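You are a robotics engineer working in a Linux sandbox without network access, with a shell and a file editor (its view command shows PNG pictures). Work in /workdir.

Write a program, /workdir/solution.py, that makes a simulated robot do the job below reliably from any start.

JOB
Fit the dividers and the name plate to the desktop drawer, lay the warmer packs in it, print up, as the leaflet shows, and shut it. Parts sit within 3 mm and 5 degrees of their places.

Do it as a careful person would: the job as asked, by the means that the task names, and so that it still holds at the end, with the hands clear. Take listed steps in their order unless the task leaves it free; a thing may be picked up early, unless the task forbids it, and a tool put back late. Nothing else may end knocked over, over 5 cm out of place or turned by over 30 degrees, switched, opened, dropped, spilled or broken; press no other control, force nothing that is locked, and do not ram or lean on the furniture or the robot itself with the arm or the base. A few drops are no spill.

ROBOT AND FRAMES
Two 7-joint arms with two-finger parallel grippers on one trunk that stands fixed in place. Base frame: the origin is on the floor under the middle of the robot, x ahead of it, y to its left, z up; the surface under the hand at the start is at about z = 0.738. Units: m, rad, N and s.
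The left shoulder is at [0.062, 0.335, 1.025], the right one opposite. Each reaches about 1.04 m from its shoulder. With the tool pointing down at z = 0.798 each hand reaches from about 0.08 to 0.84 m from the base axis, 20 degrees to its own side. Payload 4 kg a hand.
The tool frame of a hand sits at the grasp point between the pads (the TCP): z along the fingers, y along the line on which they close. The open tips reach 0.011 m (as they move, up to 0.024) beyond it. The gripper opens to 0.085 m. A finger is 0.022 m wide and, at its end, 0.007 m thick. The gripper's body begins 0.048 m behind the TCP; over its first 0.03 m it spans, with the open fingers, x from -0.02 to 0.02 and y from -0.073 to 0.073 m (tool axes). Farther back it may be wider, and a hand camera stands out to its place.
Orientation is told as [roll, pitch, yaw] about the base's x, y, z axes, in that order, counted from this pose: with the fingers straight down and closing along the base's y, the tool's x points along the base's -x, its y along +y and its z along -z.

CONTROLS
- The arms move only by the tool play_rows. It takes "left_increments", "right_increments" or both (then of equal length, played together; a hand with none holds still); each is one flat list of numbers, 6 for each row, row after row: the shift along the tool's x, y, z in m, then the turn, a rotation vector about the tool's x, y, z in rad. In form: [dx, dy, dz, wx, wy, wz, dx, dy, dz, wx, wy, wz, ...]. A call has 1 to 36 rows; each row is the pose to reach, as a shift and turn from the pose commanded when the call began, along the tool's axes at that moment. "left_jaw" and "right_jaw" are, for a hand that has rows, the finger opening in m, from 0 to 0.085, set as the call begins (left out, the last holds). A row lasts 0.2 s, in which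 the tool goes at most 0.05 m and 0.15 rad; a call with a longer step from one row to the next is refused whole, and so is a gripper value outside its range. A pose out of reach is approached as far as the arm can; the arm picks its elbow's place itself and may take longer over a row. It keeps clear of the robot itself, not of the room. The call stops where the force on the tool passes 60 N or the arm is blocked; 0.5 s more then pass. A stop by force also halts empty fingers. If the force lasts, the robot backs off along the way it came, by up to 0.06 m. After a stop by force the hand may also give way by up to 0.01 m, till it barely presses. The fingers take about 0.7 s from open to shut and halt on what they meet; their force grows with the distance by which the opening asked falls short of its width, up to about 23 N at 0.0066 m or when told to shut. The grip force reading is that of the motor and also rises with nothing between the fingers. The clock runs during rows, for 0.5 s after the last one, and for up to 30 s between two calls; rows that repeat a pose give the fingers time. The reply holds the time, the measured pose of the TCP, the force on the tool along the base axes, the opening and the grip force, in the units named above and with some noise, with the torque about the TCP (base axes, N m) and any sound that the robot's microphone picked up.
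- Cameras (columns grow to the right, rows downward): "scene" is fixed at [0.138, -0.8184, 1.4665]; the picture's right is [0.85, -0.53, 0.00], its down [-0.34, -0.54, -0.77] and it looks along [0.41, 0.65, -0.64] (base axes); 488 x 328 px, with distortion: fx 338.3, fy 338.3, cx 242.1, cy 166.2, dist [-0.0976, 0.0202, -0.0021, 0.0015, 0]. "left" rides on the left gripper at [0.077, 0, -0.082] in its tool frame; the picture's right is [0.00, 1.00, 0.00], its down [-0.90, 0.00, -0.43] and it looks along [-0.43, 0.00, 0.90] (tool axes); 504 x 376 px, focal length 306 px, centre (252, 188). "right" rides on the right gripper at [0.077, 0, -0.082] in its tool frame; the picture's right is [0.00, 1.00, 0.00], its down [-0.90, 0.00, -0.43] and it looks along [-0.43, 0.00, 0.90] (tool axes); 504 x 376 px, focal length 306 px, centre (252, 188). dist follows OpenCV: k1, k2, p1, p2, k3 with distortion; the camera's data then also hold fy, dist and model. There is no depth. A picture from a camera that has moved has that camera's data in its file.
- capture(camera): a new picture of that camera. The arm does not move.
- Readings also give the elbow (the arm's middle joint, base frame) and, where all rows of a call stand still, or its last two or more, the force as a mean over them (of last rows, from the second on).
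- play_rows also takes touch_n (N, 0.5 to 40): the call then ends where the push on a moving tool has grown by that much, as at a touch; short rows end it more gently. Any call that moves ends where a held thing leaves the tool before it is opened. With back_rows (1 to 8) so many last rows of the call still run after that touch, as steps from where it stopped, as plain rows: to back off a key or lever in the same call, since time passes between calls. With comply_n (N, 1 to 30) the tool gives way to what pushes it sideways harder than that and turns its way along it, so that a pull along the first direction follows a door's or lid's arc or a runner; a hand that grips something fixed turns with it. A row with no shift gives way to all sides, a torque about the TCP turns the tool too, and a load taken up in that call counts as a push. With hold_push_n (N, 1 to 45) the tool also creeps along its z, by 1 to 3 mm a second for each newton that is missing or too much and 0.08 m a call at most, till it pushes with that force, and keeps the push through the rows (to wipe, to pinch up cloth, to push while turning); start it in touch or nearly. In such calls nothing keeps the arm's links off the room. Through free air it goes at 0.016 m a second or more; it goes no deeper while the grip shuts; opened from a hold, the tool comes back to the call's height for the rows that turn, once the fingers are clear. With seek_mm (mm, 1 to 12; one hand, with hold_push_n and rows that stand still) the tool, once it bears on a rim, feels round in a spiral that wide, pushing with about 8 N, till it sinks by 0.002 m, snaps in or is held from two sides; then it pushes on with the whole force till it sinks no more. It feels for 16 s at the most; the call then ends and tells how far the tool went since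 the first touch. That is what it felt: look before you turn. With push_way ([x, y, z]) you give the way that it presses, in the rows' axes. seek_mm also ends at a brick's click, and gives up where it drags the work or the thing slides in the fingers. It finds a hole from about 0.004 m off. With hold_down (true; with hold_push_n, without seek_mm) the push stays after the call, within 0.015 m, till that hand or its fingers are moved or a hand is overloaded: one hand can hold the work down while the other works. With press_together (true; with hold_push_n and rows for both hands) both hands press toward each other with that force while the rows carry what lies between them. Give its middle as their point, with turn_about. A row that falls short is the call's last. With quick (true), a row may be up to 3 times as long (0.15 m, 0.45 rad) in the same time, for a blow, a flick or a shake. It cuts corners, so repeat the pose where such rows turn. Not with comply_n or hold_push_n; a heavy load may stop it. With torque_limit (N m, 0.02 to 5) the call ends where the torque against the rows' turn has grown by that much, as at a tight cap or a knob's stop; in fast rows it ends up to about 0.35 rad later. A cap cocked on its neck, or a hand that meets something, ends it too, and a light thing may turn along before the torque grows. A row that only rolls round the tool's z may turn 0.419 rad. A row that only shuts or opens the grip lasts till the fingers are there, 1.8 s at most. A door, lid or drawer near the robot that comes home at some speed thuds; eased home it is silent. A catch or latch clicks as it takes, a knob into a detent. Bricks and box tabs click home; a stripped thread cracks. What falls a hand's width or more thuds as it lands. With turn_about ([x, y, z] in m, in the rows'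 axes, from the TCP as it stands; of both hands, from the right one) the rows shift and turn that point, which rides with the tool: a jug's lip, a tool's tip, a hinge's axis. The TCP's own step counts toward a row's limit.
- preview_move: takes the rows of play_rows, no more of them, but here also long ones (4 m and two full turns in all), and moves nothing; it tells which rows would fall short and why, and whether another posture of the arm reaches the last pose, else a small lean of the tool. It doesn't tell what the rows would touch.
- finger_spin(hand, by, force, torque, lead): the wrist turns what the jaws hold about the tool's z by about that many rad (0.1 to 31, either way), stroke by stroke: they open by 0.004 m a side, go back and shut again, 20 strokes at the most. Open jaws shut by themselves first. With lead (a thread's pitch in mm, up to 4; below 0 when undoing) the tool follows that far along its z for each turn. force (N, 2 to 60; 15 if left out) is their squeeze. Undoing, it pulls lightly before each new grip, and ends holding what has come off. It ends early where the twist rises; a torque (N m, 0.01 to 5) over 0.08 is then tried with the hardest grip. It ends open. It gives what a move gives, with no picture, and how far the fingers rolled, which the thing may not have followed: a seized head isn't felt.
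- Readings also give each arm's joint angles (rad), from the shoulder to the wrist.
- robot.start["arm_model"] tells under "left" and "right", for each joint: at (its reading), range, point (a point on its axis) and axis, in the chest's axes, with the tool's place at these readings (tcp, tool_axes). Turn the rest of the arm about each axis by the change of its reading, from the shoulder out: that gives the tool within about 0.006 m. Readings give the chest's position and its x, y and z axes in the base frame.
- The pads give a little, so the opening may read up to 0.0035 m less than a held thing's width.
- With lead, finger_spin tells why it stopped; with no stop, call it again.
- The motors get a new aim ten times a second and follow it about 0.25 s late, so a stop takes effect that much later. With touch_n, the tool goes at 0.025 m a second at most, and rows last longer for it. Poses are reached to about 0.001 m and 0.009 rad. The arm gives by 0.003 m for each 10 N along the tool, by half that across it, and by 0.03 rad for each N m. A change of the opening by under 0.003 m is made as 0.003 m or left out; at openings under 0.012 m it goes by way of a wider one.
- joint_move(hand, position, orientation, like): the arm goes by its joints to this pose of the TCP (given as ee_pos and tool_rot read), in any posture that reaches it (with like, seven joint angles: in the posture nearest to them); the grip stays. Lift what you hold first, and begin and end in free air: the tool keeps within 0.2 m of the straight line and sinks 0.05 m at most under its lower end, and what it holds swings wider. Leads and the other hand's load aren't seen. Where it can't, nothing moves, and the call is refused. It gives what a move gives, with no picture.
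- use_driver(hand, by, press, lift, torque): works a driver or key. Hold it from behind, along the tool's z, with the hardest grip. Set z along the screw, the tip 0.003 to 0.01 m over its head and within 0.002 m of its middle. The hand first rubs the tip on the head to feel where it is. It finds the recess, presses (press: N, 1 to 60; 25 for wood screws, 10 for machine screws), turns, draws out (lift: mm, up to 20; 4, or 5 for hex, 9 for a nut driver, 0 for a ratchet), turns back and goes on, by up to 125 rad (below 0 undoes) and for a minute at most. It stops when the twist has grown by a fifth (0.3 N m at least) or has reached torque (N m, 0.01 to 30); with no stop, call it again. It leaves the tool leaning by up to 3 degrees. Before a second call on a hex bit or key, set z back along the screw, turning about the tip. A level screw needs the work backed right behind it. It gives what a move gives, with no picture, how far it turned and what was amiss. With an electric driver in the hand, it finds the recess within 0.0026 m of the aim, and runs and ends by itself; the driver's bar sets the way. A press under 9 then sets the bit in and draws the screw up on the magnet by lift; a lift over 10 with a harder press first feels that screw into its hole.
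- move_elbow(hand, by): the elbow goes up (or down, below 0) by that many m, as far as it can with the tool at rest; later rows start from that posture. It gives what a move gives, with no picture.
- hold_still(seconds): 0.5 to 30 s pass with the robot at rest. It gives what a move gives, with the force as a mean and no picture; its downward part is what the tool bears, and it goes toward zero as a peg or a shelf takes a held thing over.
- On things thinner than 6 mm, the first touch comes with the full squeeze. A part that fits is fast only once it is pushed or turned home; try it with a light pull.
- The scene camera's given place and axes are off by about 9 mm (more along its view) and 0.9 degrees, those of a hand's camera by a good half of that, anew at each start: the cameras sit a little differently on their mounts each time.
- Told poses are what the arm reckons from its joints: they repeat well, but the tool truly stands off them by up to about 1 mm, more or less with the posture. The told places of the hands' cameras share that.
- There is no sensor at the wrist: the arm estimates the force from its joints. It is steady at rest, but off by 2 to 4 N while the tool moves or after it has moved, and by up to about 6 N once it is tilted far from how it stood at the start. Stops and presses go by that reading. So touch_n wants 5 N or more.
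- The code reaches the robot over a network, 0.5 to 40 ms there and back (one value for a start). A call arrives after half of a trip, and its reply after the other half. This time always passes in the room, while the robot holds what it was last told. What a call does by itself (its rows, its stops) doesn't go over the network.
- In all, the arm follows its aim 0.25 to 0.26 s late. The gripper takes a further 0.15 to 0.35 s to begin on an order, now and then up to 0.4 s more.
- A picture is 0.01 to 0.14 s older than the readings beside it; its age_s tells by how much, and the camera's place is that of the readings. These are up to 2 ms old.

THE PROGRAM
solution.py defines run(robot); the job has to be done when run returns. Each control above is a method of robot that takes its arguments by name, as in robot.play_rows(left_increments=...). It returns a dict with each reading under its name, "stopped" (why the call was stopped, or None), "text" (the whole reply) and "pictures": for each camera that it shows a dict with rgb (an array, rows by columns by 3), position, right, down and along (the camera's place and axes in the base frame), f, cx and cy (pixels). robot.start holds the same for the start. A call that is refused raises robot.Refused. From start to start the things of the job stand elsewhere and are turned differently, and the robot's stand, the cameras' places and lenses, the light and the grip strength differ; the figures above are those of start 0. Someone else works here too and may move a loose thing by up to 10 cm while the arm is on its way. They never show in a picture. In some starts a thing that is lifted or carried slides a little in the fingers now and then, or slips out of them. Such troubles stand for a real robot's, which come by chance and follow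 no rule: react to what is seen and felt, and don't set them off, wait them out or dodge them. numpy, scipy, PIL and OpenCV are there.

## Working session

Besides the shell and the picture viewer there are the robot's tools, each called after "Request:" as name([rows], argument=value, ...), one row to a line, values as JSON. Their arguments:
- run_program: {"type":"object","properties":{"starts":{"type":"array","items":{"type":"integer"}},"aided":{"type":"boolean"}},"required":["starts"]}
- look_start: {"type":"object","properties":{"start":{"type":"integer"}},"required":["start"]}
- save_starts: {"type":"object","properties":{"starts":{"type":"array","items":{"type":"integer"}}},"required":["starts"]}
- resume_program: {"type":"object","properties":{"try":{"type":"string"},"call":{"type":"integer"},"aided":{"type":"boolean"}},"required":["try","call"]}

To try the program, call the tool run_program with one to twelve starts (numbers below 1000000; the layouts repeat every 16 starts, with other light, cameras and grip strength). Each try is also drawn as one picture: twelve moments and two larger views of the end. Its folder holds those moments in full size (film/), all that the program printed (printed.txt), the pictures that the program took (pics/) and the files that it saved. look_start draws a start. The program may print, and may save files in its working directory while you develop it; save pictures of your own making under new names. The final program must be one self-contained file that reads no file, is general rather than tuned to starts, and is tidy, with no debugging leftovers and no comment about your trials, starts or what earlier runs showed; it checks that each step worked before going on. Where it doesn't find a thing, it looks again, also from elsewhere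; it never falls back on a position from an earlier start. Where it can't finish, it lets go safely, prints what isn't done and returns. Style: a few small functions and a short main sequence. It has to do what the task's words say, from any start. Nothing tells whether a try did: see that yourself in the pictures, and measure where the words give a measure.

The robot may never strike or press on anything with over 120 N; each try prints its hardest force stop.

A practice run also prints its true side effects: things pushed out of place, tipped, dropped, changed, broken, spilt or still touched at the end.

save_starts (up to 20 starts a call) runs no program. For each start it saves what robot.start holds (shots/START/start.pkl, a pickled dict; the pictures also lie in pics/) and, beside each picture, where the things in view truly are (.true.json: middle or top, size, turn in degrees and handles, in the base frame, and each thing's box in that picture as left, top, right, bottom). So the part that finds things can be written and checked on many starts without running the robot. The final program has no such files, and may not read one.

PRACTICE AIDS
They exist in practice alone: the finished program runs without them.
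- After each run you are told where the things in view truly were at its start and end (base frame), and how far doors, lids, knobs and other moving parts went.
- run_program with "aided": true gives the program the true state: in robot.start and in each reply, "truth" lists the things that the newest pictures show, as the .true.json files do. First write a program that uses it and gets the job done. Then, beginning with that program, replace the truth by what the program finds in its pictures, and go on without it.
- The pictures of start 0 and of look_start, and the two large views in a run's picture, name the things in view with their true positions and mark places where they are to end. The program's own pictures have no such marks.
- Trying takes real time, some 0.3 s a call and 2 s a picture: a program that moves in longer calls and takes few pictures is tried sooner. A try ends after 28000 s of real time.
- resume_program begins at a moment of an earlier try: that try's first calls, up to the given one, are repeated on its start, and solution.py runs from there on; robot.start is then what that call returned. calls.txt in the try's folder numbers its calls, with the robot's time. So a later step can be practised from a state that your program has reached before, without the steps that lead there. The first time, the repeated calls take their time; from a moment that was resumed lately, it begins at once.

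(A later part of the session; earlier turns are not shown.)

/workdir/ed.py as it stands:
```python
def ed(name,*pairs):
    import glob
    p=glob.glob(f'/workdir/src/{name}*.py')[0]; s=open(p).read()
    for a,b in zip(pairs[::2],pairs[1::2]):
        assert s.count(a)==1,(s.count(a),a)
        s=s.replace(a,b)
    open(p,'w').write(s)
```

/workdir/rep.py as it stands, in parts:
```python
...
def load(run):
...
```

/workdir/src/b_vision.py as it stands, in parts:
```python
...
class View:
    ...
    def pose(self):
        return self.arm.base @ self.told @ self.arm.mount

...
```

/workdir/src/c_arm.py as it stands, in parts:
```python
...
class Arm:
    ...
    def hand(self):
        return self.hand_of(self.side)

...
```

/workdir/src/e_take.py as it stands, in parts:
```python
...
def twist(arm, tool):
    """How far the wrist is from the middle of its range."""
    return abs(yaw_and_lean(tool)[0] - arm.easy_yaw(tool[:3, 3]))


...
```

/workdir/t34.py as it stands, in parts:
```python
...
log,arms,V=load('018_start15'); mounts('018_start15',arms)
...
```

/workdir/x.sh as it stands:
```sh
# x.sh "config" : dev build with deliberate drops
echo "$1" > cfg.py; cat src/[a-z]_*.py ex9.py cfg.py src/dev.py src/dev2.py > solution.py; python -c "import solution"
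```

Request:
run_program(starts=[67,68,69,70,71,72,73,74,75,76,77,78])

```text
start 67: the program ran to its end; ended at 767 s after 443 calls; force stops 0; side effects: none; picture: runs/040_start67/film.png
truly, at the start (base frame, m): long divider middle [0.566, 0.344, 0.766], turned -5.0 degrees; short divider middle [0.49, 0.387, 0.766], turned -5.0 degrees; short divider middle [0.493, 0.421, 0.766], turned -5.0 degrees; short divider middle [0.497, 0.456, 0.766], turned -5.0 degrees; name plate middle [0.645, 0.427, 0.768], turned -95.0 degrees; foot warmer pack middle [0.447, -0.261, 0.76], turned -82.0 degrees; foot warmer pack middle [0.546, -0.341, 0.76], turned -83.0 degrees; foot warmer pack middle [0.638, -0.333, 0.76], turned 98.0 degrees; foot warmer pack middle [0.722, -0.238, 0.76], turned -81.0 degrees; hand warmer pack middle [0.443, -0.336, 0.76], turned -83.0 degrees; hand warmer pack middle [0.539, -0.253, 0.76], turned 93.0 degrees; hand warmer pack middle [0.63, -0.246, 0.76], turned -88.0 degrees; hand warmer pack middle [0.73, -0.326, 0.76], turned -87.0 degrees; warmer tray middle [0.588, -0.293, 0.749], turned -85.0 degrees; desktop drawer middle [0.498, 0.042, 0.772], slid to 0.1802 (shut 0.0, open 0.2); desktop drawer unit middle [0.719, 0.056, 0.78], turned -86.0 degrees
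truly, at the end (base frame, m): long divider middle [0.713, 0.056, 0.778], turned -86.0 degrees; short divider middle [0.708, 0.146, 0.777], turned 4.0 degrees; short divider middle [0.713, 0.056, 0.777], turned 4.0 degrees; short divider middle [0.719, -0.034, 0.777], turned 4.0 degrees; name plate middle [0.605, -0.071, 0.788], turned 94.0 degrees; foot warmer pack middle [0.771, -0.076, 0.771], turned -86.0 degrees; foot warmer pack middle [0.765, 0.014, 0.771], turned -87.0 degrees; foot warmer pack middle [0.759, 0.104, 0.771], turned 93.0 degrees; hand warmer pack middle [0.674, -0.082, 0.771], turned -87.0 degrees; hand warmer pack middle [0.667, 0.009, 0.771], turned 93.0 degrees; hand warmer pack middle [0.663, 0.098, 0.771], turned -87.0 degrees; divider tray middle [0.572, 0.404, 0.753], turned -95.0 degrees; warmer tray middle [0.588, -0.293, 0.749], turned -85.0 degrees
truly, parts that move: desktop drawer slides from 0 (shut) to 200 (open) mm: 180.2 at the start, 0 to 200 on the way, 0 at the end

start 68: the program ran to its end; ended at 734 s after 438 calls; force stops 0; side effects: none; picture: runs/040_start68/film.png
truly, at the start (base frame, m): long divider middle [0.541, 0.336, 0.762], turned 17.0 degrees; short divider middle [0.454, 0.347, 0.762], turned 17.0 degrees; short divider middle [0.444, 0.38, 0.762], turned 17.0 degrees; short divider middle [0.434, 0.414, 0.762], turned 17.0 degrees; name plate middle [0.583, 0.442, 0.764], turned -73.0 degrees; foot warmer pack middle [0.508, -0.24, 0.756], turned -71.0 degrees; foot warmer pack middle [0.62, -0.299, 0.756], turned -72.0 degrees; foot warmer pack middle [0.709, -0.274, 0.756], turned 109.0 degrees; foot warmer pack middle [0.773, -0.165, 0.756], turned -70.0 degrees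; hand warmer pack middle [0.532, -0.324, 0.756], turned -78.0 degrees; hand warmer pack middle [0.596, -0.215, 0.756], turned 104.0 degrees; hand warmer pack middle [0.685, -0.19, 0.756], turned -77.0 degrees; hand warmer pack middle [0.797, -0.249, 0.756], turned -76.0 degrees; desktop drawer middle [0.503, 0.062, 0.768], slid to 0.1827 (shut 0.0, open 0.2); warmer tray middle [0.653, -0.245, 0.745], turned -74.0 degrees; desktop drawer unit middle [0.719, 0.117, 0.776], turned -76.0 degrees
truly, at the end (base frame, m): name plate middle [0.631, -0.029, 0.784], turned -76.0 degrees; divider tray middle [0.524, 0.394, 0.749], turned -74.0 degrees; warmer tray middle [0.653, -0.245, 0.745], turned -74.0 degrees
truly, parts that move: desktop drawer slides from 0 (shut) to 200 (open) mm: 182.7 at the start, -0 to 200 on the way, 0 at the end

start 69: the program ran to its end; ended at 776 s after 457 calls; force stops 0; side effects: none; picture: runs/040_start69/film.png
truly, at the start (base frame, m): long divider middle [0.538, 0.266, 0.762], turned -3.0 degrees; short divider middle [0.461, 0.306, 0.762], turned -3.0 degrees; short divider middle [0.463, 0.341, 0.762], turned -3.0 degrees; short divider middle [0.465, 0.376, 0.762], turned -3.0 degrees; name plate middle [0.614, 0.352, 0.764], turned -93.0 degrees; foot warmer pack middle [0.453, -0.324, 0.756], turned -84.0 degrees; foot warmer pack middle [0.55, -0.407, 0.756], turned -85.0 degrees; foot warmer pack middle [0.642, -0.401, 0.756], turned 96.0 degrees; foot warmer pack middle [0.729, -0.308, 0.756], turned -83.0 degrees; hand warmer pack middle [0.458, -0.412, 0.756], turned -91.0 degrees; hand warmer pack middle [0.545, -0.319, 0.756], turned 91.0 degrees; hand warmer pack middle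 [0.637, -0.313, 0.756], turned -90.0 degrees; hand warmer pack middle [0.734, -0.396, 0.756], turned -89.0 degrees; warmer tray middle [0.593, -0.36, 0.745], turned -87.0 degrees; desktop drawer middle [0.502, -0.04, 0.767], slid to 0.1863 (shut 0.0, open 0.2); desktop drawer unit middle [0.729, -0.027, 0.776], turned -87.0 degrees
truly, at the end (base frame, m): name plate middle [0.615, -0.154, 0.784], turned 93.0 degrees; divider tray middle [0.542, 0.326, 0.749], turned -93.0 degrees; warmer tray middle [0.593, -0.36, 0.745], turned -87.0 degrees
truly, parts that move: desktop drawer slides from 0 (shut) to 200 (open) mm: 186.3 at the start, -0 to 200 on the way, 0 at the end

start 70: the program ran to its end; ended at 782 s after 457 calls; force stops 0; side effects: none; picture: runs/040_start70/film.png
truly, at the start (base frame, m): long divider middle [0.61, 0.303, 0.771], turned -6.0 degrees; short divider middle [0.534, 0.347, 0.771], turned -6.0 degrees; short divider middle [0.538, 0.381, 0.771], turned -6.0 degrees; short divider middle [0.542, 0.416, 0.771], turned -6.0 degrees; name plate middle [0.689, 0.385, 0.773], turned -96.0 degrees; foot warmer pack middle [0.432, -0.317, 0.765], turned -85.0 degrees; foot warmer pack middle [0.527, -0.402, 0.765], turned -86.0 degrees; foot warmer pack middle [0.619, -0.399, 0.765], turned 95.0 degrees; foot warmer pack middle [0.708, -0.308, 0.765], turned -84.0 degrees; hand warmer pack middle [0.435, -0.405, 0.765], turned -92.0 degrees; hand warmer pack middle [0.524, -0.314, 0.765], turned 90.0 degrees; hand warmer pack middle [0.616, -0.311, 0.765], turned -91.0 degrees; hand warmer pack middle [0.711, -0.396, 0.765], turned -90.0 degrees; desktop drawer middle [0.507, -0.002, 0.776], slid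 to 0.182 (shut 0.0, open 0.2); desktop drawer unit middle [0.73, -0.004, 0.785], turned -91.0 degrees; warmer tray middle [0.571, -0.357, 0.754], turned -88.0 degrees
truly, at the end (base frame, m): long divider middle [0.724, -0.005, 0.782], turned -91.0 degrees; short divider middle [0.726, 0.085, 0.782], turned -1.0 degrees; short divider middle [0.725, -0.004, 0.782], turned -1.0 degrees; short divider middle [0.724, -0.094, 0.782], turned -1.0 degrees; name plate middle [0.607, -0.123, 0.793], turned 89.0 degrees; foot warmer pack middle [0.772, -0.14, 0.776], turned -91.0 degrees; foot warmer pack middle [0.773, -0.05, 0.776], turned -91.0 degrees; foot warmer pack middle [0.774, 0.04, 0.776], turned 89.0 degrees; hand warmer pack middle [0.675, -0.139, 0.776], turned -91.0 degrees; hand warmer pack middle [0.677, -0.049, 0.776], turned 89.0 degrees; warmer tray middle [0.572, -0.357, 0.754], turned -88.0 degrees; divider tray middle [0.616, 0.363, 0.758], turned -96.0 degrees
truly, parts that move: desktop drawer slides from 0 (shut) to 200 (open) mm: 182 at the start, -0 to 200 on the way, 0 at the end

start 71: the program ran to its end; ended at 781 s after 455 calls; force stops 0; side effects: none; picture: runs/040_start71/film.png
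truly, at the start (base frame, m): long divider middle [0.586, 0.401, 0.766], turned 11.0 degrees; short divider middle [0.501, 0.42, 0.766], turned 11.0 degrees; short divider middle [0.495, 0.455, 0.766], turned 11.0 degrees; short divider middle [0.489, 0.489, 0.766], turned 11.0 degrees; name plate middle [0.639, 0.502, 0.768], turned -79.0 degrees; foot warmer pack middle [0.504, -0.173, 0.76], turned -82.0 degrees; foot warmer pack middle [0.604, -0.251, 0.76], turned -83.0 degrees; foot warmer pack middle [0.696, -0.243, 0.76], turned 98.0 degrees; foot warmer pack middle [0.779, -0.146, 0.76], turned -81.0 degrees; hand warmer pack middle [0.513, -0.26, 0.76], turned -89.0 degrees; hand warmer pack middle [0.596, -0.164, 0.76], turned 93.0 degrees; hand warmer pack middle [0.687, -0.155, 0.76], turned -88.0 degrees; hand warmer pack middle [0.787, -0.234, 0.76], turned -87.0 degrees; desktop drawer middle [0.555, 0.117, 0.771], slid to 0.1762 (shut 0.0, open 0.2); warmer tray middle [0.646, -0.203, 0.749], turned -85.0 degrees; divider tray middle [0.575, 0.459, 0.753], turned -79.0 degrees
truly, at the end (base frame, m): long divider middle [0.765, 0.138, 0.777], turned -84.0 degrees; short divider middle [0.756, 0.228, 0.777], turned 6.0 degrees; short divider middle [0.765, 0.138, 0.777], turned 6.0 degrees; short divider middle [0.774, 0.049, 0.777], turned 6.0 degrees; name plate middle [0.661, 0.008, 0.788], turned 96.0 degrees; foot warmer pack middle [0.827, 0.008, 0.771], turned -85.0 degrees; foot warmer pack middle [0.818, 0.099, 0.771], turned -85.0 degrees; foot warmer pack middle [0.81, 0.188, 0.771], turned 96.0 degrees; hand warmer pack middle [0.731, 0.0, 0.771], turned -84.0 degrees; hand warmer pack middle [0.722, 0.089, 0.771], turned 95.0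 degrees; hand warmer pack middle [0.713, 0.179, 0.771], turned -84.0 degrees; divider tray middle [0.575, 0.46, 0.753], turned -80.0 degrees; warmer tray middle [0.646, -0.203, 0.749], turned -85.0 degrees
truly, parts that move: desktop drawer slides from 0 (shut) to 200 (open) mm: 176.2 at the start, 0 to 200 on the way, 0 at the end

start 72: the program ran to its end; ended at 955 s after 515 calls; force stops 0; side effects: none; picture: runs/040_start72/film.png
truly, at the start (base frame, m): long divider middle [0.576, 0.434, 0.762], turned 10.0 degrees; short divider middle [0.491, 0.454, 0.762], turned 10.0 degrees; short divider middle [0.485, 0.488, 0.762], turned 10.0 degrees; short divider middle [0.479, 0.523, 0.762], turned 10.0 degrees; name plate middle [0.629, 0.535, 0.764], turned -80.0 degrees; foot warmer pack middle [0.531, -0.14, 0.756], turned -76.0 degrees; foot warmer pack middle [0.637, -0.209, 0.756], turned -77.0 degrees; foot warmer pack middle [0.728, -0.192, 0.756], turned 104.0 degrees; foot warmer pack middle [0.802, -0.089, 0.756], turned -75.0 degrees; hand warmer pack middle [0.547, -0.226, 0.756], turned -83.0 degrees; hand warmer pack middle [0.621, -0.123, 0.756], turned 99.0 degrees; hand warmer pack middle [0.712, -0.106, 0.756], turned -82.0 degrees; hand warmer pack middle [0.818, -0.175, 0.756], turned -81.0 degrees; desktop drawer middle [0.544, 0.153, 0.768], slid to 0.1795 (shut 0.0, open 0.2); divider tray middle [0.566, 0.493, 0.749], turned -80.0 degrees; desktop drawer unit middle [0.76, 0.198, 0.776], turned -78.0 degrees
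truly, at the end (base frame, m): long divider middle [0.755, 0.197, 0.773], turned -78.0 degrees; short divider middle [0.736, 0.286, 0.773], turned 12.0 degrees; short divider middle [0.755, 0.197, 0.773], turned 12.0 degrees; short divider middle [0.773, 0.109, 0.773], turned 12.0 degrees; name plate middle [0.665, 0.056, 0.784], turned 102.0 degrees; foot warmer pack middle [0.829, 0.073, 0.767], turned -78.0 degrees; foot warmer pack middle [0.811, 0.163, 0.767], turned -79.0 degrees; foot warmer pack middle [0.793, 0.251, 0.767], turned 102.0 degrees; hand warmer pack middle [0.735, 0.055, 0.767], turned -78.0 degrees; hand warmer pack middle [0.716, 0.143, 0.767], turned 102.0 degrees; hand warmer pack middle [0.699, 0.231, 0.767], turned -79.0 degrees; divider tray middle [0.566, 0.493, 0.749], turned -80.0 degrees; desktop drawer middle [0.72, 0.189, 0.768], slid to 0.0 (shut 0.0, open 0.2)
truly, parts that move: desktop drawer slides from 0 (shut) to 200 (open) mm: 179.5 at the start, -0 to 200 on the way, 0 at the end

start 73: the program ran to its end; ended at 789 s after 455 calls; force stops 0; side effects: none; picture: runs/040_start73/film.png
truly, at the start (base frame, m): long divider middle [0.678, 0.258, 0.768], turned -8.0 degrees; short divider middle [0.603, 0.303, 0.768], turned -8.0 degrees; short divider middle [0.608, 0.338, 0.768], turned -8.0 degrees; short divider middle [0.612, 0.373, 0.768], turned -8.0 degrees; name plate middle [0.759, 0.338, 0.77], turned -98.0 degrees; foot warmer pack middle [0.414, -0.236, 0.762], turned -98.0 degrees; foot warmer pack middle [0.487, -0.34, 0.762], turned -99.0 degrees; foot warmer pack middle [0.577, -0.358, 0.762], turned 82.0 degrees; foot warmer pack middle [0.789, -0.298, 0.756],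 turned 167.0 degrees; hand warmer pack middle [0.397, -0.322, 0.762], turned -105.0 degrees; hand warmer pack middle [0.504, -0.254, 0.762], turned 77.0 degrees; hand warmer pack middle [0.594, -0.272, 0.762], turned -104.0 degrees; hand warmer pack middle [0.794, -0.436, 0.756], turned 6.0 degrees; warmer tray middle [0.541, -0.306, 0.751], turned -101.0 degrees; desktop drawer middle [0.523, 0.02, 0.773], slid to 0.1903 (shut 0.0, open 0.2); divider tray middle [0.686, 0.317, 0.755], turned -98.0 degrees
truly, at the end (base frame, m): long divider middle [0.745, -0.019, 0.779], turned -100.0 degrees; short divider middle [0.76, 0.07, 0.779], turned -10.0 degrees; short divider middle [0.745, -0.019, 0.779], turned -10.0 degrees; short divider middle [0.729, -0.108, 0.779], turned -10.0 degrees; name plate middle [0.61, -0.117, 0.79], turned 80.0 degrees; foot warmer pack middle [0.785, -0.072, 0.773], turned -100.0 degrees; foot warmer pack middle [0.801, 0.017, 0.773], turned -100.0 degrees; foot warmer pack middle [0.77, -0.161, 0.773], turned 80.0 degrees; hand warmer pack middle [0.69, -0.055, 0.773], turned -100.0 degrees; hand warmer pack middle [0.722, 0.123, 0.773], turned -100.0 degrees; hand warmer pack middle [0.676, -0.144, 0.773], turned 80.0 degrees; warmer tray middle [0.541, -0.306, 0.751], turned -101.0 degrees; divider tray middle [0.686, 0.318, 0.755], turned -98.0 degrees
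truly, parts that move: desktop drawer slides from 0 (shut) to 200 (open) mm: 190.3 at the start, -0 to 200 on the way, 0 at the end

start 74: the program ran to its end; ended at 735 s after 425 calls; force stops 0; side effects: none; picture: runs/040_start74/film.png
truly, at the start (base frame, m): long divider middle [0.601, 0.25, 0.764], turned -9.0 degrees; short divider middle [0.528, 0.297, 0.764], turned -9.0 degrees; short divider middle [0.533, 0.332, 0.764], turned -9.0 degrees; short divider middle [0.539, 0.366, 0.764], turned -9.0 degrees; name plate middle [0.684, 0.328, 0.766], turned -99.0 degrees; foot warmer pack middle [0.392, -0.274, 0.758], turned -93.0 degrees; foot warmer pack middle [0.474, -0.372, 0.758], turned -94.0 degrees; foot warmer pack middle [0.565, -0.382, 0.758], turned 87.0 degrees; foot warmer pack middle [0.666, -0.304, 0.758], turned -92.0 degrees; hand warmer pack middle [0.382, -0.362, 0.758], turned -100.0 degrees; hand warmer pack middle [0.483, -0.284, 0.758], turned 82.0 degrees; hand warmer pack middle [0.575, -0.294, 0.758], turned -99.0 degrees; hand warmer pack middle [0.669, -0.377, 0.758], turned 84.0 degrees; warmer tray middle [0.524, -0.333, 0.747], turned -96.0 degrees; desktop drawer middle [0.48, 0.002, 0.769], slid to 0.2 (shut 0.0, open 0.2); desktop drawer unit middle [0.719, -0.028, 0.778], turned -97.0 degrees
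truly, at the end (base frame, m): long divider middle [0.713, -0.026, 0.775], turned -97.0 degrees; short divider middle [0.713, -0.027, 0.775], turned -7.0 degrees; short divider middle [0.702, -0.116, 0.775], turned -7.0 degrees; name plate middle [0.583, -0.132, 0.786], turned 83.0 degrees; foot warmer pack middle [0.745, -0.168, 0.769], turned -97.0 degrees; foot warmer pack middle [0.756, -0.077, 0.769], turned -97.0 degrees; foot warmer pack middle [0.767, 0.012, 0.769], turned 83.0 degrees; hand warmer pack middle [0.649, -0.155, 0.769], turned -97.0 degrees; hand warmer pack middle [0.66, -0.066, 0.769], turned 83.0 degrees; warmer tray middle [0.524, -0.333, 0.747], turned -96.0 degrees; divider tray middle [0.611, 0.309, 0.751], turned -99.0 degrees
truly, parts that move: desktop drawer slides from 0 (shut) to 200 (open) mm: 200 at the start, -0 to 200 on the way, 0 at the end

start 75: the program ran to its end; ended at 811 s after 468 calls; force stops 0; side effects: none; picture: runs/040_start75/film.png
truly, at the start (base frame, m): long divider middle [0.623, 0.322, 0.77], turned -14.0 degrees; short divider middle [0.555, 0.376, 0.77], turned -14.0 degrees; short divider middle [0.563, 0.41, 0.77], turned -14.0 degrees; short divider middle [0.572, 0.444, 0.77], turned -14.0 degrees; foot warmer pack middle [0.389, -0.215, 0.764], turned -93.0 degrees; foot warmer pack middle [0.472, -0.312, 0.764], turned -94.0 degrees; foot warmer pack middle [0.564, -0.321, 0.764], turned 87.0 degrees; foot warmer pack middle [0.664, -0.243, 0.764], turned -92.0 degrees; hand warmer pack middle [0.381, -0.303, 0.764], turned -100.0 degrees; hand warmer pack middle [0.481, -0.225, 0.764], turned 82.0 degrees; hand warmer pack middle [0.573, -0.234, 0.764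], turned -99.0 degrees; hand warmer pack middle [0.752, -0.356, 0.761], turned -139.0 degrees; desktop drawer middle [0.504, 0.062, 0.775], slid to 0.181 (shut 0.0, open 0.2); divider tray middle [0.638, 0.38, 0.757], turned -104.0 degrees; desktop drawer unit middle [0.724, 0.031, 0.784], turned -98.0 degrees; warmer tray middle [0.522, -0.273, 0.753], turned -96.0 degrees
truly, at the end (base frame, m): long divider middle [0.718, 0.031, 0.781], turned -98.0 degrees; short divider middle [0.718, 0.031, 0.781], turned -8.0 degrees; short divider middle [0.705, -0.058, 0.781], turned -8.0 degrees; name plate middle [0.586, -0.071, 0.792], turned 82.0 degrees; foot warmer pack middle [0.747, -0.108, 0.775], turned -98.0 degrees; foot warmer pack middle [0.761, -0.02, 0.775], turned -98.0 degrees; foot warmer pack middle [0.773, 0.07, 0.775], turned 82.0 degrees; hand warmer pack middle [0.651, -0.095, 0.775], turned -98.0 degrees; hand warmer pack middle [0.666, -0.006, 0.775], turned 82.0 degrees; warmer tray middle [0.522, -0.273, 0.753], turned -96.0 degrees; divider tray middle [0.638, 0.381, 0.757], turned -104.0 degrees
truly, parts that move: desktop drawer slides from 0 (shut) to 200 (open) mm: 181 at the start, -0 to 200 on the way, 0 at the end

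start 76: the program ran to its end; ended at 805 s after 464 calls; force stops 0; side effects: none; picture: runs/040_start76/film.png
truly, at the start (base frame, m): long divider middle [0.592, 0.322, 0.77], turned 3.0 degrees; short divider middle [0.51, 0.354, 0.77], turned 3.0 degrees; short divider middle [0.509, 0.389, 0.77], turned 3.0 degrees; short divider middle [0.507, 0.424, 0.77], turned 3.0 degrees; name plate middle [0.658, 0.415, 0.772], turned -87.0 degrees; foot warmer pack middle [0.469, -0.245, 0.764], turned -87.0 degrees; foot warmer pack middle [0.562, -0.333, 0.764], turned -88.0 degrees; foot warmer pack middle [0.654, -0.332, 0.764], turned 93.0 degrees; foot warmer pack middle [0.745, -0.244, 0.764], turned -86.0 degrees; hand warmer pack middle [0.47, -0.333, 0.764], turned -94.0 degrees; hand warmer pack middle [0.561, -0.245, 0.764], turned 88.0 degrees; hand warmer pack middle [0.653, -0.244, 0.764], turned -93.0 degrees; hand warmer pack middle [0.746, -0.332, 0.764], turned -92.0 degrees; desktop drawer middle [0.539, 0.043, 0.775], slid to 0.176 (shut 0.0, open 0.2); warmer tray middle [0.608, -0.289, 0.753], turned -90.0 degrees; divider tray middle [0.589, 0.382, 0.757], turned -87.0 degrees
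truly, at the end (base frame, m): long divider middle [0.75, 0.048, 0.781], turned -89.0 degrees; short divider middle [0.748, 0.137, 0.781], turned 1.0 degrees; short divider middle [0.75, 0.048, 0.781], turned 1.0 degrees; short divider middle [0.752, -0.042, 0.781], turned 1.0 degrees; name plate middle [0.637, -0.075, 0.792], turned 91.0 degrees; foot warmer pack middle [0.801, -0.087, 0.775], turned -89.0 degrees; foot warmer pack middle [0.8, 0.003, 0.775], turned -89.0 degrees; foot warmer pack middle [0.799, 0.093, 0.775], turned 91.0 degrees; hand warmer pack middle [0.705, -0.089, 0.775], turned -89.0 degrees; hand warmer pack middle [0.703, 0.002, 0.775], turned 91.0 degrees; hand warmer pack middle [0.702, 0.091, 0.775], turned -89.0 degrees; divider tray middle [0.589, 0.382, 0.757], turned -87.0 degrees; warmer tray middle [0.608, -0.289, 0.753], turned -90.0 degrees
truly, parts that move: desktop drawer slides from 0 (shut) to 200 (open) mm: 176 at the start, -0 to 200 on the way, 0 at the end

start 77: the program ran to its end; ended at 832 s after 484 calls; force stops 0; side effects: none; picture: runs/040_start77/film.png
truly, at the start (base frame, m): long divider middle [0.636, 0.312, 0.754], turned 8.0 degrees; short divider middle [0.552, 0.336, 0.754], turned 8.0 degrees; short divider middle [0.548, 0.37, 0.754], turned 8.0 degrees; short divider middle [0.543, 0.405, 0.754], turned 8.0 degrees; name plate middle [0.694, 0.41, 0.756], turned -82.0 degrees; foot warmer pack middle [0.454, -0.263, 0.748], turned -88.0 degrees; foot warmer pack middle [0.544, -0.352, 0.748], turned -89.0 degrees; foot warmer pack middle [0.636, -0.354, 0.748], turned 92.0 degrees; foot warmer pack middle [0.73, -0.268, 0.748], turned -87.0 degrees; hand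 warmer pack middle [0.452, -0.351, 0.748], turned -95.0 degrees; hand warmer pack middle [0.546, -0.264, 0.748], turned 87.0 degrees; hand warmer pack middle [0.638, -0.266, 0.748], turned -94.0 degrees; hand warmer pack middle [0.728, -0.356, 0.748], turned -93.0 degrees; warmer tray middle [0.591, -0.309, 0.737], turned -91.0 degrees; desktop drawer middle [0.514, 0.01, 0.76], slid to 0.1954 (shut 0.0, open 0.2)
truly, at the end (base frame, m): long divider middle [0.745, 0.007, 0.765], turned -91.0 degrees; short divider middle [0.746, 0.096, 0.765], turned -1.0 degrees; short divider middle [0.745, 0.007, 0.765], turned -1.0 degrees; short divider middle [0.743, -0.084, 0.765], turned -1.0 degrees; name plate middle [0.627, -0.112, 0.776], turned -91.0 degrees; foot warmer pack middle [0.791, -0.129, 0.759], turned -91.0 degrees; foot warmer pack middle [0.793, -0.039, 0.759], turned -91.0 degrees; foot warmer pack middle [0.795, 0.051, 0.759], turned 89.0 degrees; hand warmer pack middle [0.695, -0.128, 0.759], turned -91.0 degrees; hand warmer pack middle [0.697, -0.037, 0.759], turned 89.0 degrees; hand warmer pack middle [0.698, 0.053, 0.759], turned -91.0 degrees; divider tray middle [0.628, 0.371, 0.741], turned -82.0 degrees; warmer tray middle [0.591, -0.309, 0.737], turned -91.0 degrees
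truly, parts that move: desktop drawer slides from 0 (shut) to 200 (open) mm: 195.4 at the start, -0 to 200 on the way, 0 at the end

start 78: the program ran to its end; ended at 792 s after 465 calls; force stops 0; side effects: none; picture: runs/040_start78/film.png
truly, at the start (base frame, m): long divider middle [0.565, 0.299, 0.768], turned -1.0 degrees; short divider middle [0.486, 0.337, 0.768], turned -1.0 degrees; short divider middle [0.487, 0.372, 0.768], turned -1.0 degrees; short divider middle [0.487, 0.407, 0.768], turned -1.0 degrees; name plate middle [0.637, 0.388, 0.77], turned -91.0 degrees; foot warmer pack middle [0.491, -0.3, 0.762], turned -81.0 degrees; foot warmer pack middle [0.592, -0.378, 0.762], turned -82.0 degrees; foot warmer pack middle [0.683, -0.368, 0.762], turned 99.0 degrees; foot warmer pack middle [0.766, -0.271, 0.762], turned -80.0 degrees; hand warmer pack middle [0.5, -0.387, 0.762], turned -88.0 degrees; hand warmer pack middle [0.583, -0.29, 0.762], turned 94.0 degrees; hand warmer pack middle [0.674, -0.281, 0.762], turned -87.0 degrees; hand warmer pack middle [0.775, -0.359, 0.762], turned -86.0 degrees; desktop drawer middle [0.509, 0.002, 0.774], slid to 0.188 (shut 0.0, open 0.2); warmer tray middle [0.633, -0.329, 0.751], turned -84.0 degrees
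truly, at the end (base frame, m): name plate middle [0.633, -0.101, 0.79], turned 98.0 degrees; divider tray middle [0.566, 0.359, 0.755], turned -91.0 degrees; warmer tray middle [0.633, -0.329, 0.751], turned -84.0 degrees
truly, parts that move: desktop drawer slides from 0 (shut) to 200 (open) mm: 188 at the start, -0 to 200 on the way, -0 at the end
```

```bash
cd /workdir && cat > n.sh <<'E'
p=$(ls runs | tail -1 | cut -c1-3)
grep -H "DROP\|RETRY\|CRASH\|FALLEN\| drag [a-s]\|offer\|studied" runs/${1:-$p}*/notes.txt | grep -v "dev drop" | sed 's/runs.[0-9]*_start//; s/.notes.txt//; s/ divider//; s/RETRY [a-z_]*_[a-z]*/R/; s/\([0-9]\)\.[0-9]\([] ]\)/\1\2/g' | cut -c1-100
E
sh n.sh
```

```text
69:364 studied 1 [-87 -369 -1 -17 -43 -70]
70:244 studied 1 [53 -379 -1 -14 0 93]
71:314 studied 1 [108 -331 -0 25 5 -36]
72:95 R it slipped out of the fingers
72:115 FALLEN short 0.952 [-21 213 -14 1570 -64 -65]
72:115 drag short [-21 213 -14 1570 -64 -65] [-66 217 -14 1570 -64 -65]
72:120 R the fingers cannot get at the short
72:139 FALLEN short 0.9471 [-67 217 -14 1570 -63 -63]
72:156 offer [500 0 955 449 4 -4] (0.286 0.565 0.276 2.13 -1.47 1.28 1.08)
73:315 studied 1 [-1 -272 -1 -28 -52 -54]
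75:215 R it slipped out of the fingers
75:230 studied 1 [92 -370 0 17 2 93]
76:313 studied 0.2941 [100 -326 75 771 522 -920]
76:313 R the hand warmer pack is not where it was
76:325 studied 0.8333 [98 -360 -0 -3 3 -58]
77:337 R it slipped out of the fingers
77:352 studied 1 [0 -274 -0 -5 1 -34]
77:391 R it slipped out of the fingers
77:406 studied 1 [-50 -138 10 -2 0 -6]
77:406 drag hand warmer pack [-50 -138 10 -2 0 -6] [-48 -135 10 -2 0 0]
78:361 R it slipped out of the fingers
78:376 studied 1 [-88 -383 -0 0 -15 -105]
```

```bash
cd /workdir && ls runs/040_start72; python - <<'E'
import pickle,numpy as np,re
L=pickle.load(open('runs/039_start60/log.pkl','rb'))
for i in list(range(233,247))+list(range(283,296)):
    n,kw,r,st=L[i]
    if 'left_ee_pos' in r: print(i,n[:4],[(k[:1],len(v)//6) for k,v in kw.items() if 'incr' in k],st.split('>')[-4:-1],'R',r['right_ee_pos'],r['right_tool_rot'],r['right_joint angles'],[l[:130] for l in r['text'].split('\n') if 'reach' in l or 'stopped' in l])
print(L[0][2]['arm_model']['right']['range'])
E
```

```text
calls.txt
film
film.png
fits.pkl
log.pkl
notes.txt
pics
printed.txt
snaps.txt
solution.py
234 play [('r', 15)] ['hand_over', 'park', 'move'] R [0.4508, -0.4417, 1.0243] [-0.004, -0.005, -3.14] [-0.517, 0.281, -0.307, 1.614, 0.086, 1.265, 0.195] []
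235 play [('l', 23)] ['pick_part', 'hand_over', 'move'] R [0.4509, -0.4416, 1.0244] [-0.002, -0.005, -3.14] [-0.515, 0.281, -0.307, 1.614, 0.087, 1.265, 0.195] []
236 play [('r', 18)] ['close_in', 'travel', 'move'] R [0.4986, -0.142, 1.0291] [-0.649, -0.099, -1.962] [0.024, 0.942, -0.627, 0.745, 0.04, 2.047, 0.602] ['right hand out of reach, approached as far as the arm can: row 15 (row 15: joint 6 at its end (1 is at the shoulder); short by 0.0']
237 play [('r', 5)] ['close_in', 'travel', 'move'] R [0.5004, -0.1403, 1.0302] [-0.651, -0.092, -1.963] [0.017, 0.953, -0.663, 0.733, 0.058, 2.051, 0.588] ['right hand out of reach, approached as far as the arm can: row 1 (row 1: joint 6 at its end (1 is at the shoulder); short by 0.005']
238 play [('r', 5)] ['close_in', 'travel', 'move'] R [0.5001, -0.1371, 1.0304] [-0.656, -0.084, -1.954] [0.021, 0.956, -0.667, 0.728, 0.056, 2.053, 0.593] ['right hand out of reach, approached as far as the arm can: row 1 (row 1: joint 6 at its end (1 is at the shoulder); short by 0.005']
239 play [('r', 5)] ['close_in', 'travel', 'move'] R [0.5007, -0.1349, 1.0301] [-0.662, -0.077, -1.953] [0.023, 0.962, -0.668, 0.723, 0.051, 2.053, 0.595] ['right hand out of reach, approached as far as the arm can: row 1 (row 1: joint 6 at its end (1 is at the shoulder); short by 0.004']
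240 play [('r', 17)] ['travel', 'park', 'move'] R [0.4513, -0.4405, 1.0246] [0.002, 0.004, -3.14] [-0.522, 0.276, -0.319, 1.621, 0.091, 1.257, 0.188] []
241 play [('r', 18)] ['close_in', 'travel', 'move'] R [0.4997, -0.1402, 1.0315] [-0.647, -0.094, -1.965] [0.024, 0.942, -0.639, 0.738, 0.044, 2.049, 0.595] ['right hand out of reach, approached as far as the arm can: row 15 (row 15: joint 6 at its end (1 is at the shoulder); short by 0.0']
242 play [('r', 5)] ['close_in', 'travel', 'move'] R [0.5003, -0.138, 1.0314] [-0.651, -0.088, -1.956] [0.028, 0.949, -0.641, 0.728, 0.042, 2.054, 0.602] ['right hand out of reach, approached as far as the arm can: row 1 (row 1: joint 6 at its end (1 is at the shoulder); short by 0.005']
243 play [('r', 5)] ['close_in', 'travel', 'move'] R [0.5009, -0.1357, 1.0315] [-0.656, -0.08, -1.957] [0.03, 0.953, -0.644, 0.723, 0.037, 2.054, 0.602] ['right hand out of reach, approached as far as the arm can: row 1 (row 1: joint 6 at its end (1 is at the shoulder); short by 0.004']
244 play [('r', 5)] ['close_in', 'travel', 'move'] R [0.5007, -0.1338, 1.0321] [-0.653, -0.068, -1.948] [0.028, 0.949, -0.648, 0.728, 0.038, 2.046, 0.613] ['right hand out of reach, approached as far as the arm can: row 1 (row 1: joint 6 at its end (1 is at the shoulder); short by 0.004']
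245 play [('l', 4)] ['let_go', 'let_go', 'slide'] R [0.5007, -0.134, 1.032] [-0.655, -0.068, -1.948] [0.028, 0.949, -0.648, 0.728, 0.037, 2.046, 0.613] []
246 play [('l', 22)] ['let_go', 'travel', 'move'] R [0.5006, -0.134, 1.032] [-0.655, -0.068, -1.948] [0.028, 0.949, -0.648, 0.728, 0.037, 2.046, 0.613] []
284 play [('r', 15)] ['hand_over', 'park', 'move'] R [0.451, -0.4409, 1.0247] [-0.003, 0.004, -3.134] [-0.536, 0.278, -0.33, 1.62, 0.089, 1.257, 0.195] []
285 play [('l', 26)] ['pick_part', 'hand_over', 'move'] R [0.451, -0.4412, 1.0249] [-0.003, 0.004, -3.134] [-0.536, 0.278, -0.33, 1.62, 0.089, 1.257, 0.195] []
286 play [('r', 14)] ['close_in', 'travel', 'move'] R [0.4866, -0.1031, 1.0458] [-0.449, -0.002, -2.094] [-0.007, 0.731, -0.665, 1.019, 0.031, 1.726, 0.48] []
288 play [('r', 4)] ['close_in', 'travel', 'move'] R [0.4743, -0.096, 1.0084] [-0.452, 0.026, -2.028] [-0.021, 0.738, -0.681, 1.15, 0.042, 1.604, 0.548] []
290 play [('r', 4)] ['hand_over', 'take', 'move'] R [0.472, -0.0952, 1.0032] [-0.452, 0.026, -2.028] [-0.023, 0.737, -0.681, 1.169, 0.04, 1.585, 0.548] []
291 play [('r', 8)] ['hand_over', 'take', 'slide'] R [0.463, -0.0893, 0.9808] [-0.452, 0.026, -2.028] [-0.021, 0.74, -0.677, 1.243, 0.042, 1.508, 0.545] []
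292 play [('r', 3)] ['hand_over', 'take', 'grip'] R [0.463, -0.0892, 0.9807] [-0.447, 0.026, -2.029] [-0.019, 0.738, -0.677, 1.246, 0.044, 1.504, 0.543] []
293 play [('l', 3)] ['hand_over', 'release', 'grip'] R [0.463, -0.0893, 0.9807] [-0.452, 0.027, -2.028] [-0.021, 0.74, -0.677, 1.243, 0.042, 1.508, 0.546] []
294 play [('l', 10)] ['pick_part', 'hand_over', 'slide'] R [0.463, -0.0893, 0.9807] [-0.452, 0.027, -2.028] [-0.021, 0.74, -0.677, 1.243, 0.042, 1.508, 0.546] []
295 play [('l', 26)] ['hand_over', 'park', 'move'] R [0.4629, -0.0895, 0.9807] [-0.452, 0.027, -2.028] [-0.021, 0.74, -0.677, 1.244, 0.042, 1.506, 0.546] []
[[-3.05433, 3.05433], [-2.19911, 2.19911], [-3.05433, 3.05433], [0.03491, 2.53073], [-3.05433, 3.05433], [-2.04204, 2.04204], [-3.05433, 3.05433]]
```

```bash
cd /workdir && python - <<'E'
from ed import ed
ed('f_', '''                offers.append((grasp.cost + max(1.2, twist(giver, hand.pose)) + hand.pose[1, 2], pose))
''','''                bent_back = max(0.3, -hand.pose[0, 2], -grasp.pick[0, 2])
                offers.append((grasp.cost + max(1.2, twist(giver, hand.pose)) + hand.pose[1, 2] + 5 * bent_back, pose))
''')
E
sh x.sh "_TILT=0.08; _ONLY={16}; _RISE=1; _SKIP=range(7,16); _SEED=3"
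```

```text
(no output)
```

Request:
run_program(starts=[51,52,53,56,57,63], aided=true)

```text
start 51: the program ran to its end; ended at 495 s after 265 calls; force stops 0; side effects: none; picture: runs/041_start51/film.png
truly, at the start (base frame, m): long divider middle [0.566, 0.344, 0.772], turned -5.0 degrees; short divider middle [0.49, 0.387, 0.772], turned -5.0 degrees; short divider middle [0.493, 0.421, 0.772], turned -5.0 degrees; short divider middle [0.497, 0.456, 0.772], turned -5.0 degrees; name plate middle [0.645, 0.427, 0.774], turned -95.0 degrees; foot warmer pack middle [0.447, -0.261, 0.766], turned -82.0 degrees; foot warmer pack middle [0.546, -0.341, 0.766], turned -83.0 degrees; foot warmer pack middle [0.638, -0.333, 0.766], turned 98.0 degrees; foot warmer pack middle [0.722, -0.238, 0.766], turned -81.0 degrees; hand warmer pack middle [0.443, -0.336, 0.766], turned -83.0 degrees; hand warmer pack middle [0.539, -0.253, 0.766], turned 93.0 degrees; hand warmer pack middle [0.63, -0.246, 0.766], turned -88.0 degrees; hand warmer pack middle [0.73, -0.326, 0.766], turned -87.0 degrees; desktop drawer middle [0.487, 0.042, 0.777], slid to 0.191 (shut 0.0, open 0.2); warmer tray middle [0.588, -0.293, 0.755], turned -85.0 degrees; desktop drawer unit middle [0.719, 0.056, 0.786], turned -86.0 degrees
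truly, at the end (base frame, m): long divider middle [0.713, 0.056, 0.783], turned -86.0 degrees; short divider middle [0.708, 0.146, 0.783], turned 3.0 degrees; short divider middle [0.713, 0.056, 0.783], turned 4.0 degrees; short divider middle [0.719, -0.034, 0.783], turned 4.0 degrees; name plate middle [0.605, -0.07, 0.794], turned 94.0 degrees; foot warmer pack middle [0.447, -0.261, 0.766], turned -82.0 degrees; foot warmer pack middle [0.546, -0.341, 0.766], turned -83.0 degrees; foot warmer pack middle [0.638, -0.333, 0.766], turned 98.0 degrees; foot warmer pack middle [0.722, -0.238, 0.766], turned -81.0 degrees; hand warmer pack middle [0.443, -0.336, 0.766], turned -83.0 degrees; hand warmer pack middle [0.539, -0.253, 0.766], turned 93.0 degrees; hand warmer pack middle [0.63, -0.246, 0.766], turned -88.0 degrees; hand warmer pack middle [0.73, -0.326, 0.766], turned -87.0 degrees; divider tray middle [0.572, 0.404, 0.759], turned -95.0 degrees; warmer tray middle [0.588, -0.293, 0.755], turned -85.0 degrees
truly, parts that move: desktop drawer slides from 0 (shut) to 200 (open) mm: 191 at the start, -0 to 200 on the way, 0 at the end

start 52: the program ran to its end; ended at 724 s after 354 calls; force stops 0; side effects: none; picture: runs/041_start52/film.png
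truly, at the start (base frame, m): long divider middle [0.541, 0.336, 0.756], turned 17.0 degrees; short divider middle [0.454, 0.347, 0.756], turned 17.0 degrees; short divider middle [0.444, 0.38, 0.756], turned 17.0 degrees; short divider middle [0.434, 0.414, 0.756], turned 17.0 degrees; name plate middle [0.583, 0.442, 0.758], turned -73.0 degrees; foot warmer pack middle [0.508, -0.24, 0.75], turned -71.0 degrees; foot warmer pack middle [0.62, -0.299, 0.75], turned -72.0 degrees; foot warmer pack middle [0.709, -0.274, 0.75], turned 109.0 degrees; foot warmer pack middle [0.773, -0.165, 0.75], turned -70.0 degrees; hand warmer pack middle [0.532, -0.324, 0.75], turned -78.0 degrees; hand warmer pack middle [0.596, -0.215, 0.75], turned 104.0 degrees; hand warmer pack middle [0.685, -0.19, 0.75], turned -77.0 degrees; hand warmer pack middle [0.797, -0.249, 0.75], turned -76.0 degrees; desktop drawer middle [0.498, 0.06, 0.761], slid to 0.1878 (shut 0.0, open 0.2); desktop drawer unit middle [0.719, 0.117, 0.77], turned -76.0 degrees; warmer tray middle [0.653, -0.245, 0.739], turned -74.0 degrees
truly, at the end (base frame, m): long divider middle [0.52, 0.067, 0.767], turned -76.0 degrees; short divider middle [0.498, 0.154, 0.767], turned 14.0 degrees; short divider middle [0.52, 0.067, 0.767], turned 15.0 degrees; short divider middle [0.542, -0.021, 0.767], turned 14.0 degrees; name plate middle [0.585, 0.44, 0.758], turned -73.0 degrees; foot warmer pack middle [0.508, -0.24, 0.75], turned -71.0 degrees; foot warmer pack middle [0.62, -0.299, 0.75], turned -72.0 degrees; foot warmer pack middle [0.709, -0.274, 0.75], turned 109.0 degrees; foot warmer pack middle [0.773, -0.165, 0.75], turned -70.0 degrees; hand warmer pack middle [0.532, -0.324, 0.75], turned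 -78.0 degrees; hand warmer pack middle [0.596, -0.215, 0.75], turned 104.0 degrees; hand warmer pack middle [0.685, -0.19, 0.75], turned -77.0 degrees; hand warmer pack middle [0.797, -0.249, 0.75], turned -76.0 degrees; divider tray middle [0.524, 0.392, 0.743], turned -73.0 degrees; warmer tray middle [0.653, -0.245, 0.739], turned -74.0 degrees; desktop drawer unit middle [0.719, 0.117, 0.77], turned -76.0 degrees
truly, parts that move: desktop drawer slides from 0 (shut) to 200 (open) mm: 187.8 at the start, 187.8 to 200 on the way, 200 at the end
Stopped: the left hand does not get to [ 0.322 -0.036  0.96 ]. Not done: fit the name plate, shut the drawer.

start 53: the program ran to its end; ended at 582 s after 299 calls; force stops 0; side effects: none; picture: runs/041_start53/film.png
truly, at the start (base frame, m): long divider middle [0.538, 0.266, 0.761], turned -3.0 degrees; short divider middle [0.461, 0.306, 0.761], turned -3.0 degrees; short divider middle [0.463, 0.341, 0.761], turned -3.0 degrees; short divider middle [0.465, 0.376, 0.761], turned -3.0 degrees; name plate middle [0.614, 0.352, 0.763], turned -93.0 degrees; foot warmer pack middle [0.453, -0.324, 0.755], turned -84.0 degrees; foot warmer pack middle [0.55, -0.407, 0.755], turned -85.0 degrees; foot warmer pack middle [0.642, -0.401, 0.755], turned 96.0 degrees; foot warmer pack middle [0.729, -0.308, 0.755], turned -83.0 degrees; hand warmer pack middle [0.458, -0.412, 0.755], turned -91.0 degrees; hand warmer pack middle [0.545, -0.319, 0.755], turned 91.0 degrees; hand warmer pack middle [0.637, -0.313, 0.755], turned -90.0 degrees; hand warmer pack middle [0.734, -0.396, 0.755], turned -89.0 degrees; warmer tray middle [0.593, -0.36, 0.744], turned -87.0 degrees; desktop drawer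 middle [0.488, -0.041, 0.767], slid to 0.2 (shut 0.0, open 0.2); divider tray middle [0.542, 0.326, 0.748], turned -93.0 degrees
truly, at the end (base frame, m): long divider middle [0.524, -0.039, 0.772], turned -87.0 degrees; short divider middle [0.519, 0.051, 0.772], turned 3.0 degrees; short divider middle [0.524, -0.039, 0.772], turned 3.0 degrees; short divider middle [0.529, -0.129, 0.772], turned 3.0 degrees; name plate middle [0.612, 0.36, 0.763], turned -93.0 degrees; foot warmer pack middle [0.453, -0.324, 0.755], turned -84.0 degrees; foot warmer pack middle [0.55, -0.407, 0.755], turned -85.0 degrees; foot warmer pack middle [0.729, -0.308, 0.755], turned -83.0 degrees; hand warmer pack middle [0.458, -0.412, 0.755], turned -91.0 degrees; hand warmer pack middle [0.545, -0.319, 0.755], turned 91.0 degrees; divider tray middle [0.542, 0.326, 0.748], turned -93.0 degrees; warmer tray middle [0.593, -0.36, 0.744], turned -87.0 degrees
truly, parts that move: desktop drawer slides from 0 (shut) to 200 (open) mm: 200 at the start, 200 to 200 on the way, 200 at the end
Stopped: the left hand does not get to [ 0.31  -0.102  0.966]. Not done: fit the name plate, shut the drawer.

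start 56: the program ran to its end; ended at 554 s after 287 calls; force stops 0; side effects: none; picture: runs/041_start56/film.png
truly, at the start (base frame, m): long divider middle [0.576, 0.434, 0.757], turned 10.0 degrees; short divider middle [0.491, 0.454, 0.757], turned 10.0 degrees; short divider middle [0.485, 0.489, 0.757], turned 10.0 degrees; short divider middle [0.479, 0.523, 0.757], turned 10.0 degrees; name plate middle [0.629, 0.535, 0.759], turned -80.0 degrees; foot warmer pack middle [0.531, -0.139, 0.751], turned -76.0 degrees; foot warmer pack middle [0.637, -0.209, 0.751], turned -77.0 degrees; foot warmer pack middle [0.728, -0.192, 0.751], turned 104.0 degrees; foot warmer pack middle [0.802, -0.088, 0.751], turned -75.0 degrees; hand warmer pack middle [0.547, -0.226, 0.751], turned -83.0 degrees; hand warmer pack middle [0.621, -0.122, 0.751], turned 99.0 degrees; hand warmer pack middle [0.712, -0.105, 0.751], turned -82.0 degrees; hand warmer pack middle [0.818, -0.175, 0.751], turned -81.0 degrees; desktop drawer middle [0.548, 0.154, 0.762], slid to 0.176 (shut 0.0, open 0.2); divider tray middle [0.566, 0.493, 0.744], turned -80.0 degrees; desktop drawer unit middle [0.76, 0.198, 0.771], turned -78.0 degrees
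truly, at the end (base frame, m): long divider middle [0.754, 0.197, 0.768], turned -78.0 degrees; short divider middle [0.736, 0.285, 0.768], turned 12.0 degrees; short divider middle [0.754, 0.197, 0.768], turned 12.0 degrees; short divider middle [0.773, 0.109, 0.768], turned 12.0 degrees; name plate middle [0.665, 0.055, 0.779], turned 102.0 degrees; foot warmer pack middle [0.531, -0.139, 0.751], turned -76.0 degrees; foot warmer pack middle [0.637, -0.209, 0.751], turned -77.0 degrees; foot warmer pack middle [0.728, -0.192, 0.751], turned 104.0 degrees; foot warmer pack middle [0.802, -0.088, 0.751], turned -75.0 degrees; hand warmer pack middle [0.547, -0.226, 0.751], turned -83.0 degrees; hand warmer pack middle [0.621, -0.122, 0.751], turned 99.0 degrees; hand warmer pack middle [0.712, -0.105, 0.751], turned -82.0 degrees; hand warmer pack middle [0.818, -0.175, 0.751], turned -81.0 degrees; divider tray middle [0.569, 0.492, 0.744], turned -80.0 degrees
truly, parts that move: desktop drawer slides from 0 (shut) to 200 (open) mm: 176 at the start, -0 to 200 on the way, 0 at the end

start 57: the program ran to its end; ended at 547 s after 285 calls; force stops 0; side effects: none; picture: runs/041_start57/film.png
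truly, at the start (base frame, m): long divider middle [0.678, 0.258, 0.758], turned -8.0 degrees; short divider middle [0.603, 0.303, 0.758], turned -8.0 degrees; short divider middle [0.608, 0.338, 0.758], turned -8.0 degrees; short divider middle [0.612, 0.373, 0.758], turned -8.0 degrees; name plate middle [0.759, 0.338, 0.76], turned -98.0 degrees; foot warmer pack middle [0.414, -0.236, 0.752], turned -98.0 degrees; foot warmer pack middle [0.487, -0.34, 0.752], turned -99.0 degrees; foot warmer pack middle [0.577, -0.358, 0.752], turned 82.0 degrees; foot warmer pack middle [0.789, -0.298, 0.746], turned 167.0 degrees; hand warmer pack middle [0.397, -0.322, 0.752], turned -105.0 degrees; hand warmer pack middle [0.504, -0.254, 0.752], turned 77.0 degrees; hand warmer pack middle [0.594, -0.272, 0.752], turned -104.0 degrees; hand warmer pack middle [0.794, -0.436, 0.746], turned 6.0 degrees; warmer tray middle [0.541, -0.306, 0.741], turned -101.0 degrees; desktop drawer middle [0.521, 0.02, 0.763], slid to 0.1922 (shut 0.0, open 0.2)
truly, at the end (base frame, m): long divider middle [0.745, -0.019, 0.769], turned -100.0 degrees; short divider middle [0.76, 0.069, 0.769], turned -10.0 degrees; short divider middle [0.745, -0.019, 0.769], turned -10.0 degrees; short divider middle [0.729, -0.108, 0.769], turned -10.0 degrees; name plate middle [0.61, -0.117, 0.78], turned 80.0 degrees; foot warmer pack middle [0.414, -0.236, 0.752], turned -98.0 degrees; foot warmer pack middle [0.487, -0.34, 0.752], turned -99.0 degrees; foot warmer pack middle [0.577, -0.358, 0.752], turned 82.0 degrees; foot warmer pack middle [0.789, -0.298, 0.746], turned 167.0 degrees; hand warmer pack middle [0.397, -0.322, 0.752], turned -105.0 degrees; hand warmer pack middle [0.504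, -0.254, 0.752], turned 77.0 degrees; hand warmer pack middle [0.594, -0.272, 0.752], turned -104.0 degrees; hand warmer pack middle [0.794, -0.436, 0.746], turned 6.0 degrees; warmer tray middle [0.541, -0.306, 0.741], turned -101.0 degrees; divider tray middle [0.687, 0.315, 0.745], turned -98.0 degrees
truly, parts that move: desktop drawer slides from 0 (shut) to 200 (open) mm: 192.2 at the start, -0 to 200 on the way, 0 at the end

start 63: the program ran to its end; ended at 490 s after 265 calls; force stops 0; side effects: none; picture: runs/041_start63/film.png
truly, at the start (base frame, m): long divider middle [0.718, 0.28, 0.767], turned -15.0 degrees; short divider middle [0.65, 0.335, 0.767], turned -15.0 degrees; short divider middle [0.659, 0.369, 0.767], turned -15.0 degrees; short divider middle [0.669, 0.402, 0.767], turned -15.0 degrees; name plate middle [0.809, 0.348, 0.769], turned -105.0 degrees; foot warmer pack middle [0.436, -0.201, 0.761], turned -102.0 degrees; foot warmer pack middle [0.501, -0.31, 0.761], turned -103.0 degrees; foot warmer pack middle [0.59, -0.334, 0.761], turned 78.0 degrees; foot warmer pack middle [0.702, -0.274, 0.761], turned -101.0 degrees; hand warmer pack middle [0.412, -0.286, 0.761], turned -109.0 degrees; hand warmer pack middle [0.524, -0.225, 0.761], turned 73.0 degrees; hand warmer pack middle [0.613, -0.249, 0.761], turned -108.0 degrees; hand warmer pack middle [0.679, -0.359, 0.761], turned -107.0 degrees; warmer tray middle [0.557, -0.28, 0.75], turned -105.0 degrees; desktop drawer middle [0.56, 0.051, 0.773], slid to 0.1928 (shut 0.0, open 0.2)
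truly, at the end (base frame, m): long divider middle [0.781, -0.003, 0.778], turned -104.0 degrees; short divider middle [0.781, -0.003, 0.778], turned -14.0 degrees; short divider middle [0.76, -0.09, 0.778], turned -14.0 degrees; name plate middle [0.64, -0.093, 0.789], turned 76.0 degrees; foot warmer pack middle [0.436, -0.201, 0.761], turned -102.0 degrees; foot warmer pack middle [0.501, -0.31, 0.761], turned -103.0 degrees; foot warmer pack middle [0.59, -0.334, 0.761], turned 78.0 degrees; foot warmer pack middle [0.702, -0.274, 0.761], turned -101.0 degrees; hand warmer pack middle [0.412, -0.286, 0.761], turned -109.0 degrees; hand warmer pack middle [0.524, -0.225, 0.761], turned 73.0 degrees; hand warmer pack middle [0.613, -0.249, 0.761], turned -108.0 degrees; hand warmer pack middle [0.679, -0.359, 0.761], turned -107.0 degrees; warmer tray middle [0.557, -0.28, 0.75], turned -105.0 degrees; divider tray middle [0.735, 0.338, 0.754], turned -106.0 degrees
truly, parts that move: desktop drawer slides from 0 (shut) to 200 (open) mm: 192.8 at the start, -0 to 200 on the way, 0 at the end
```

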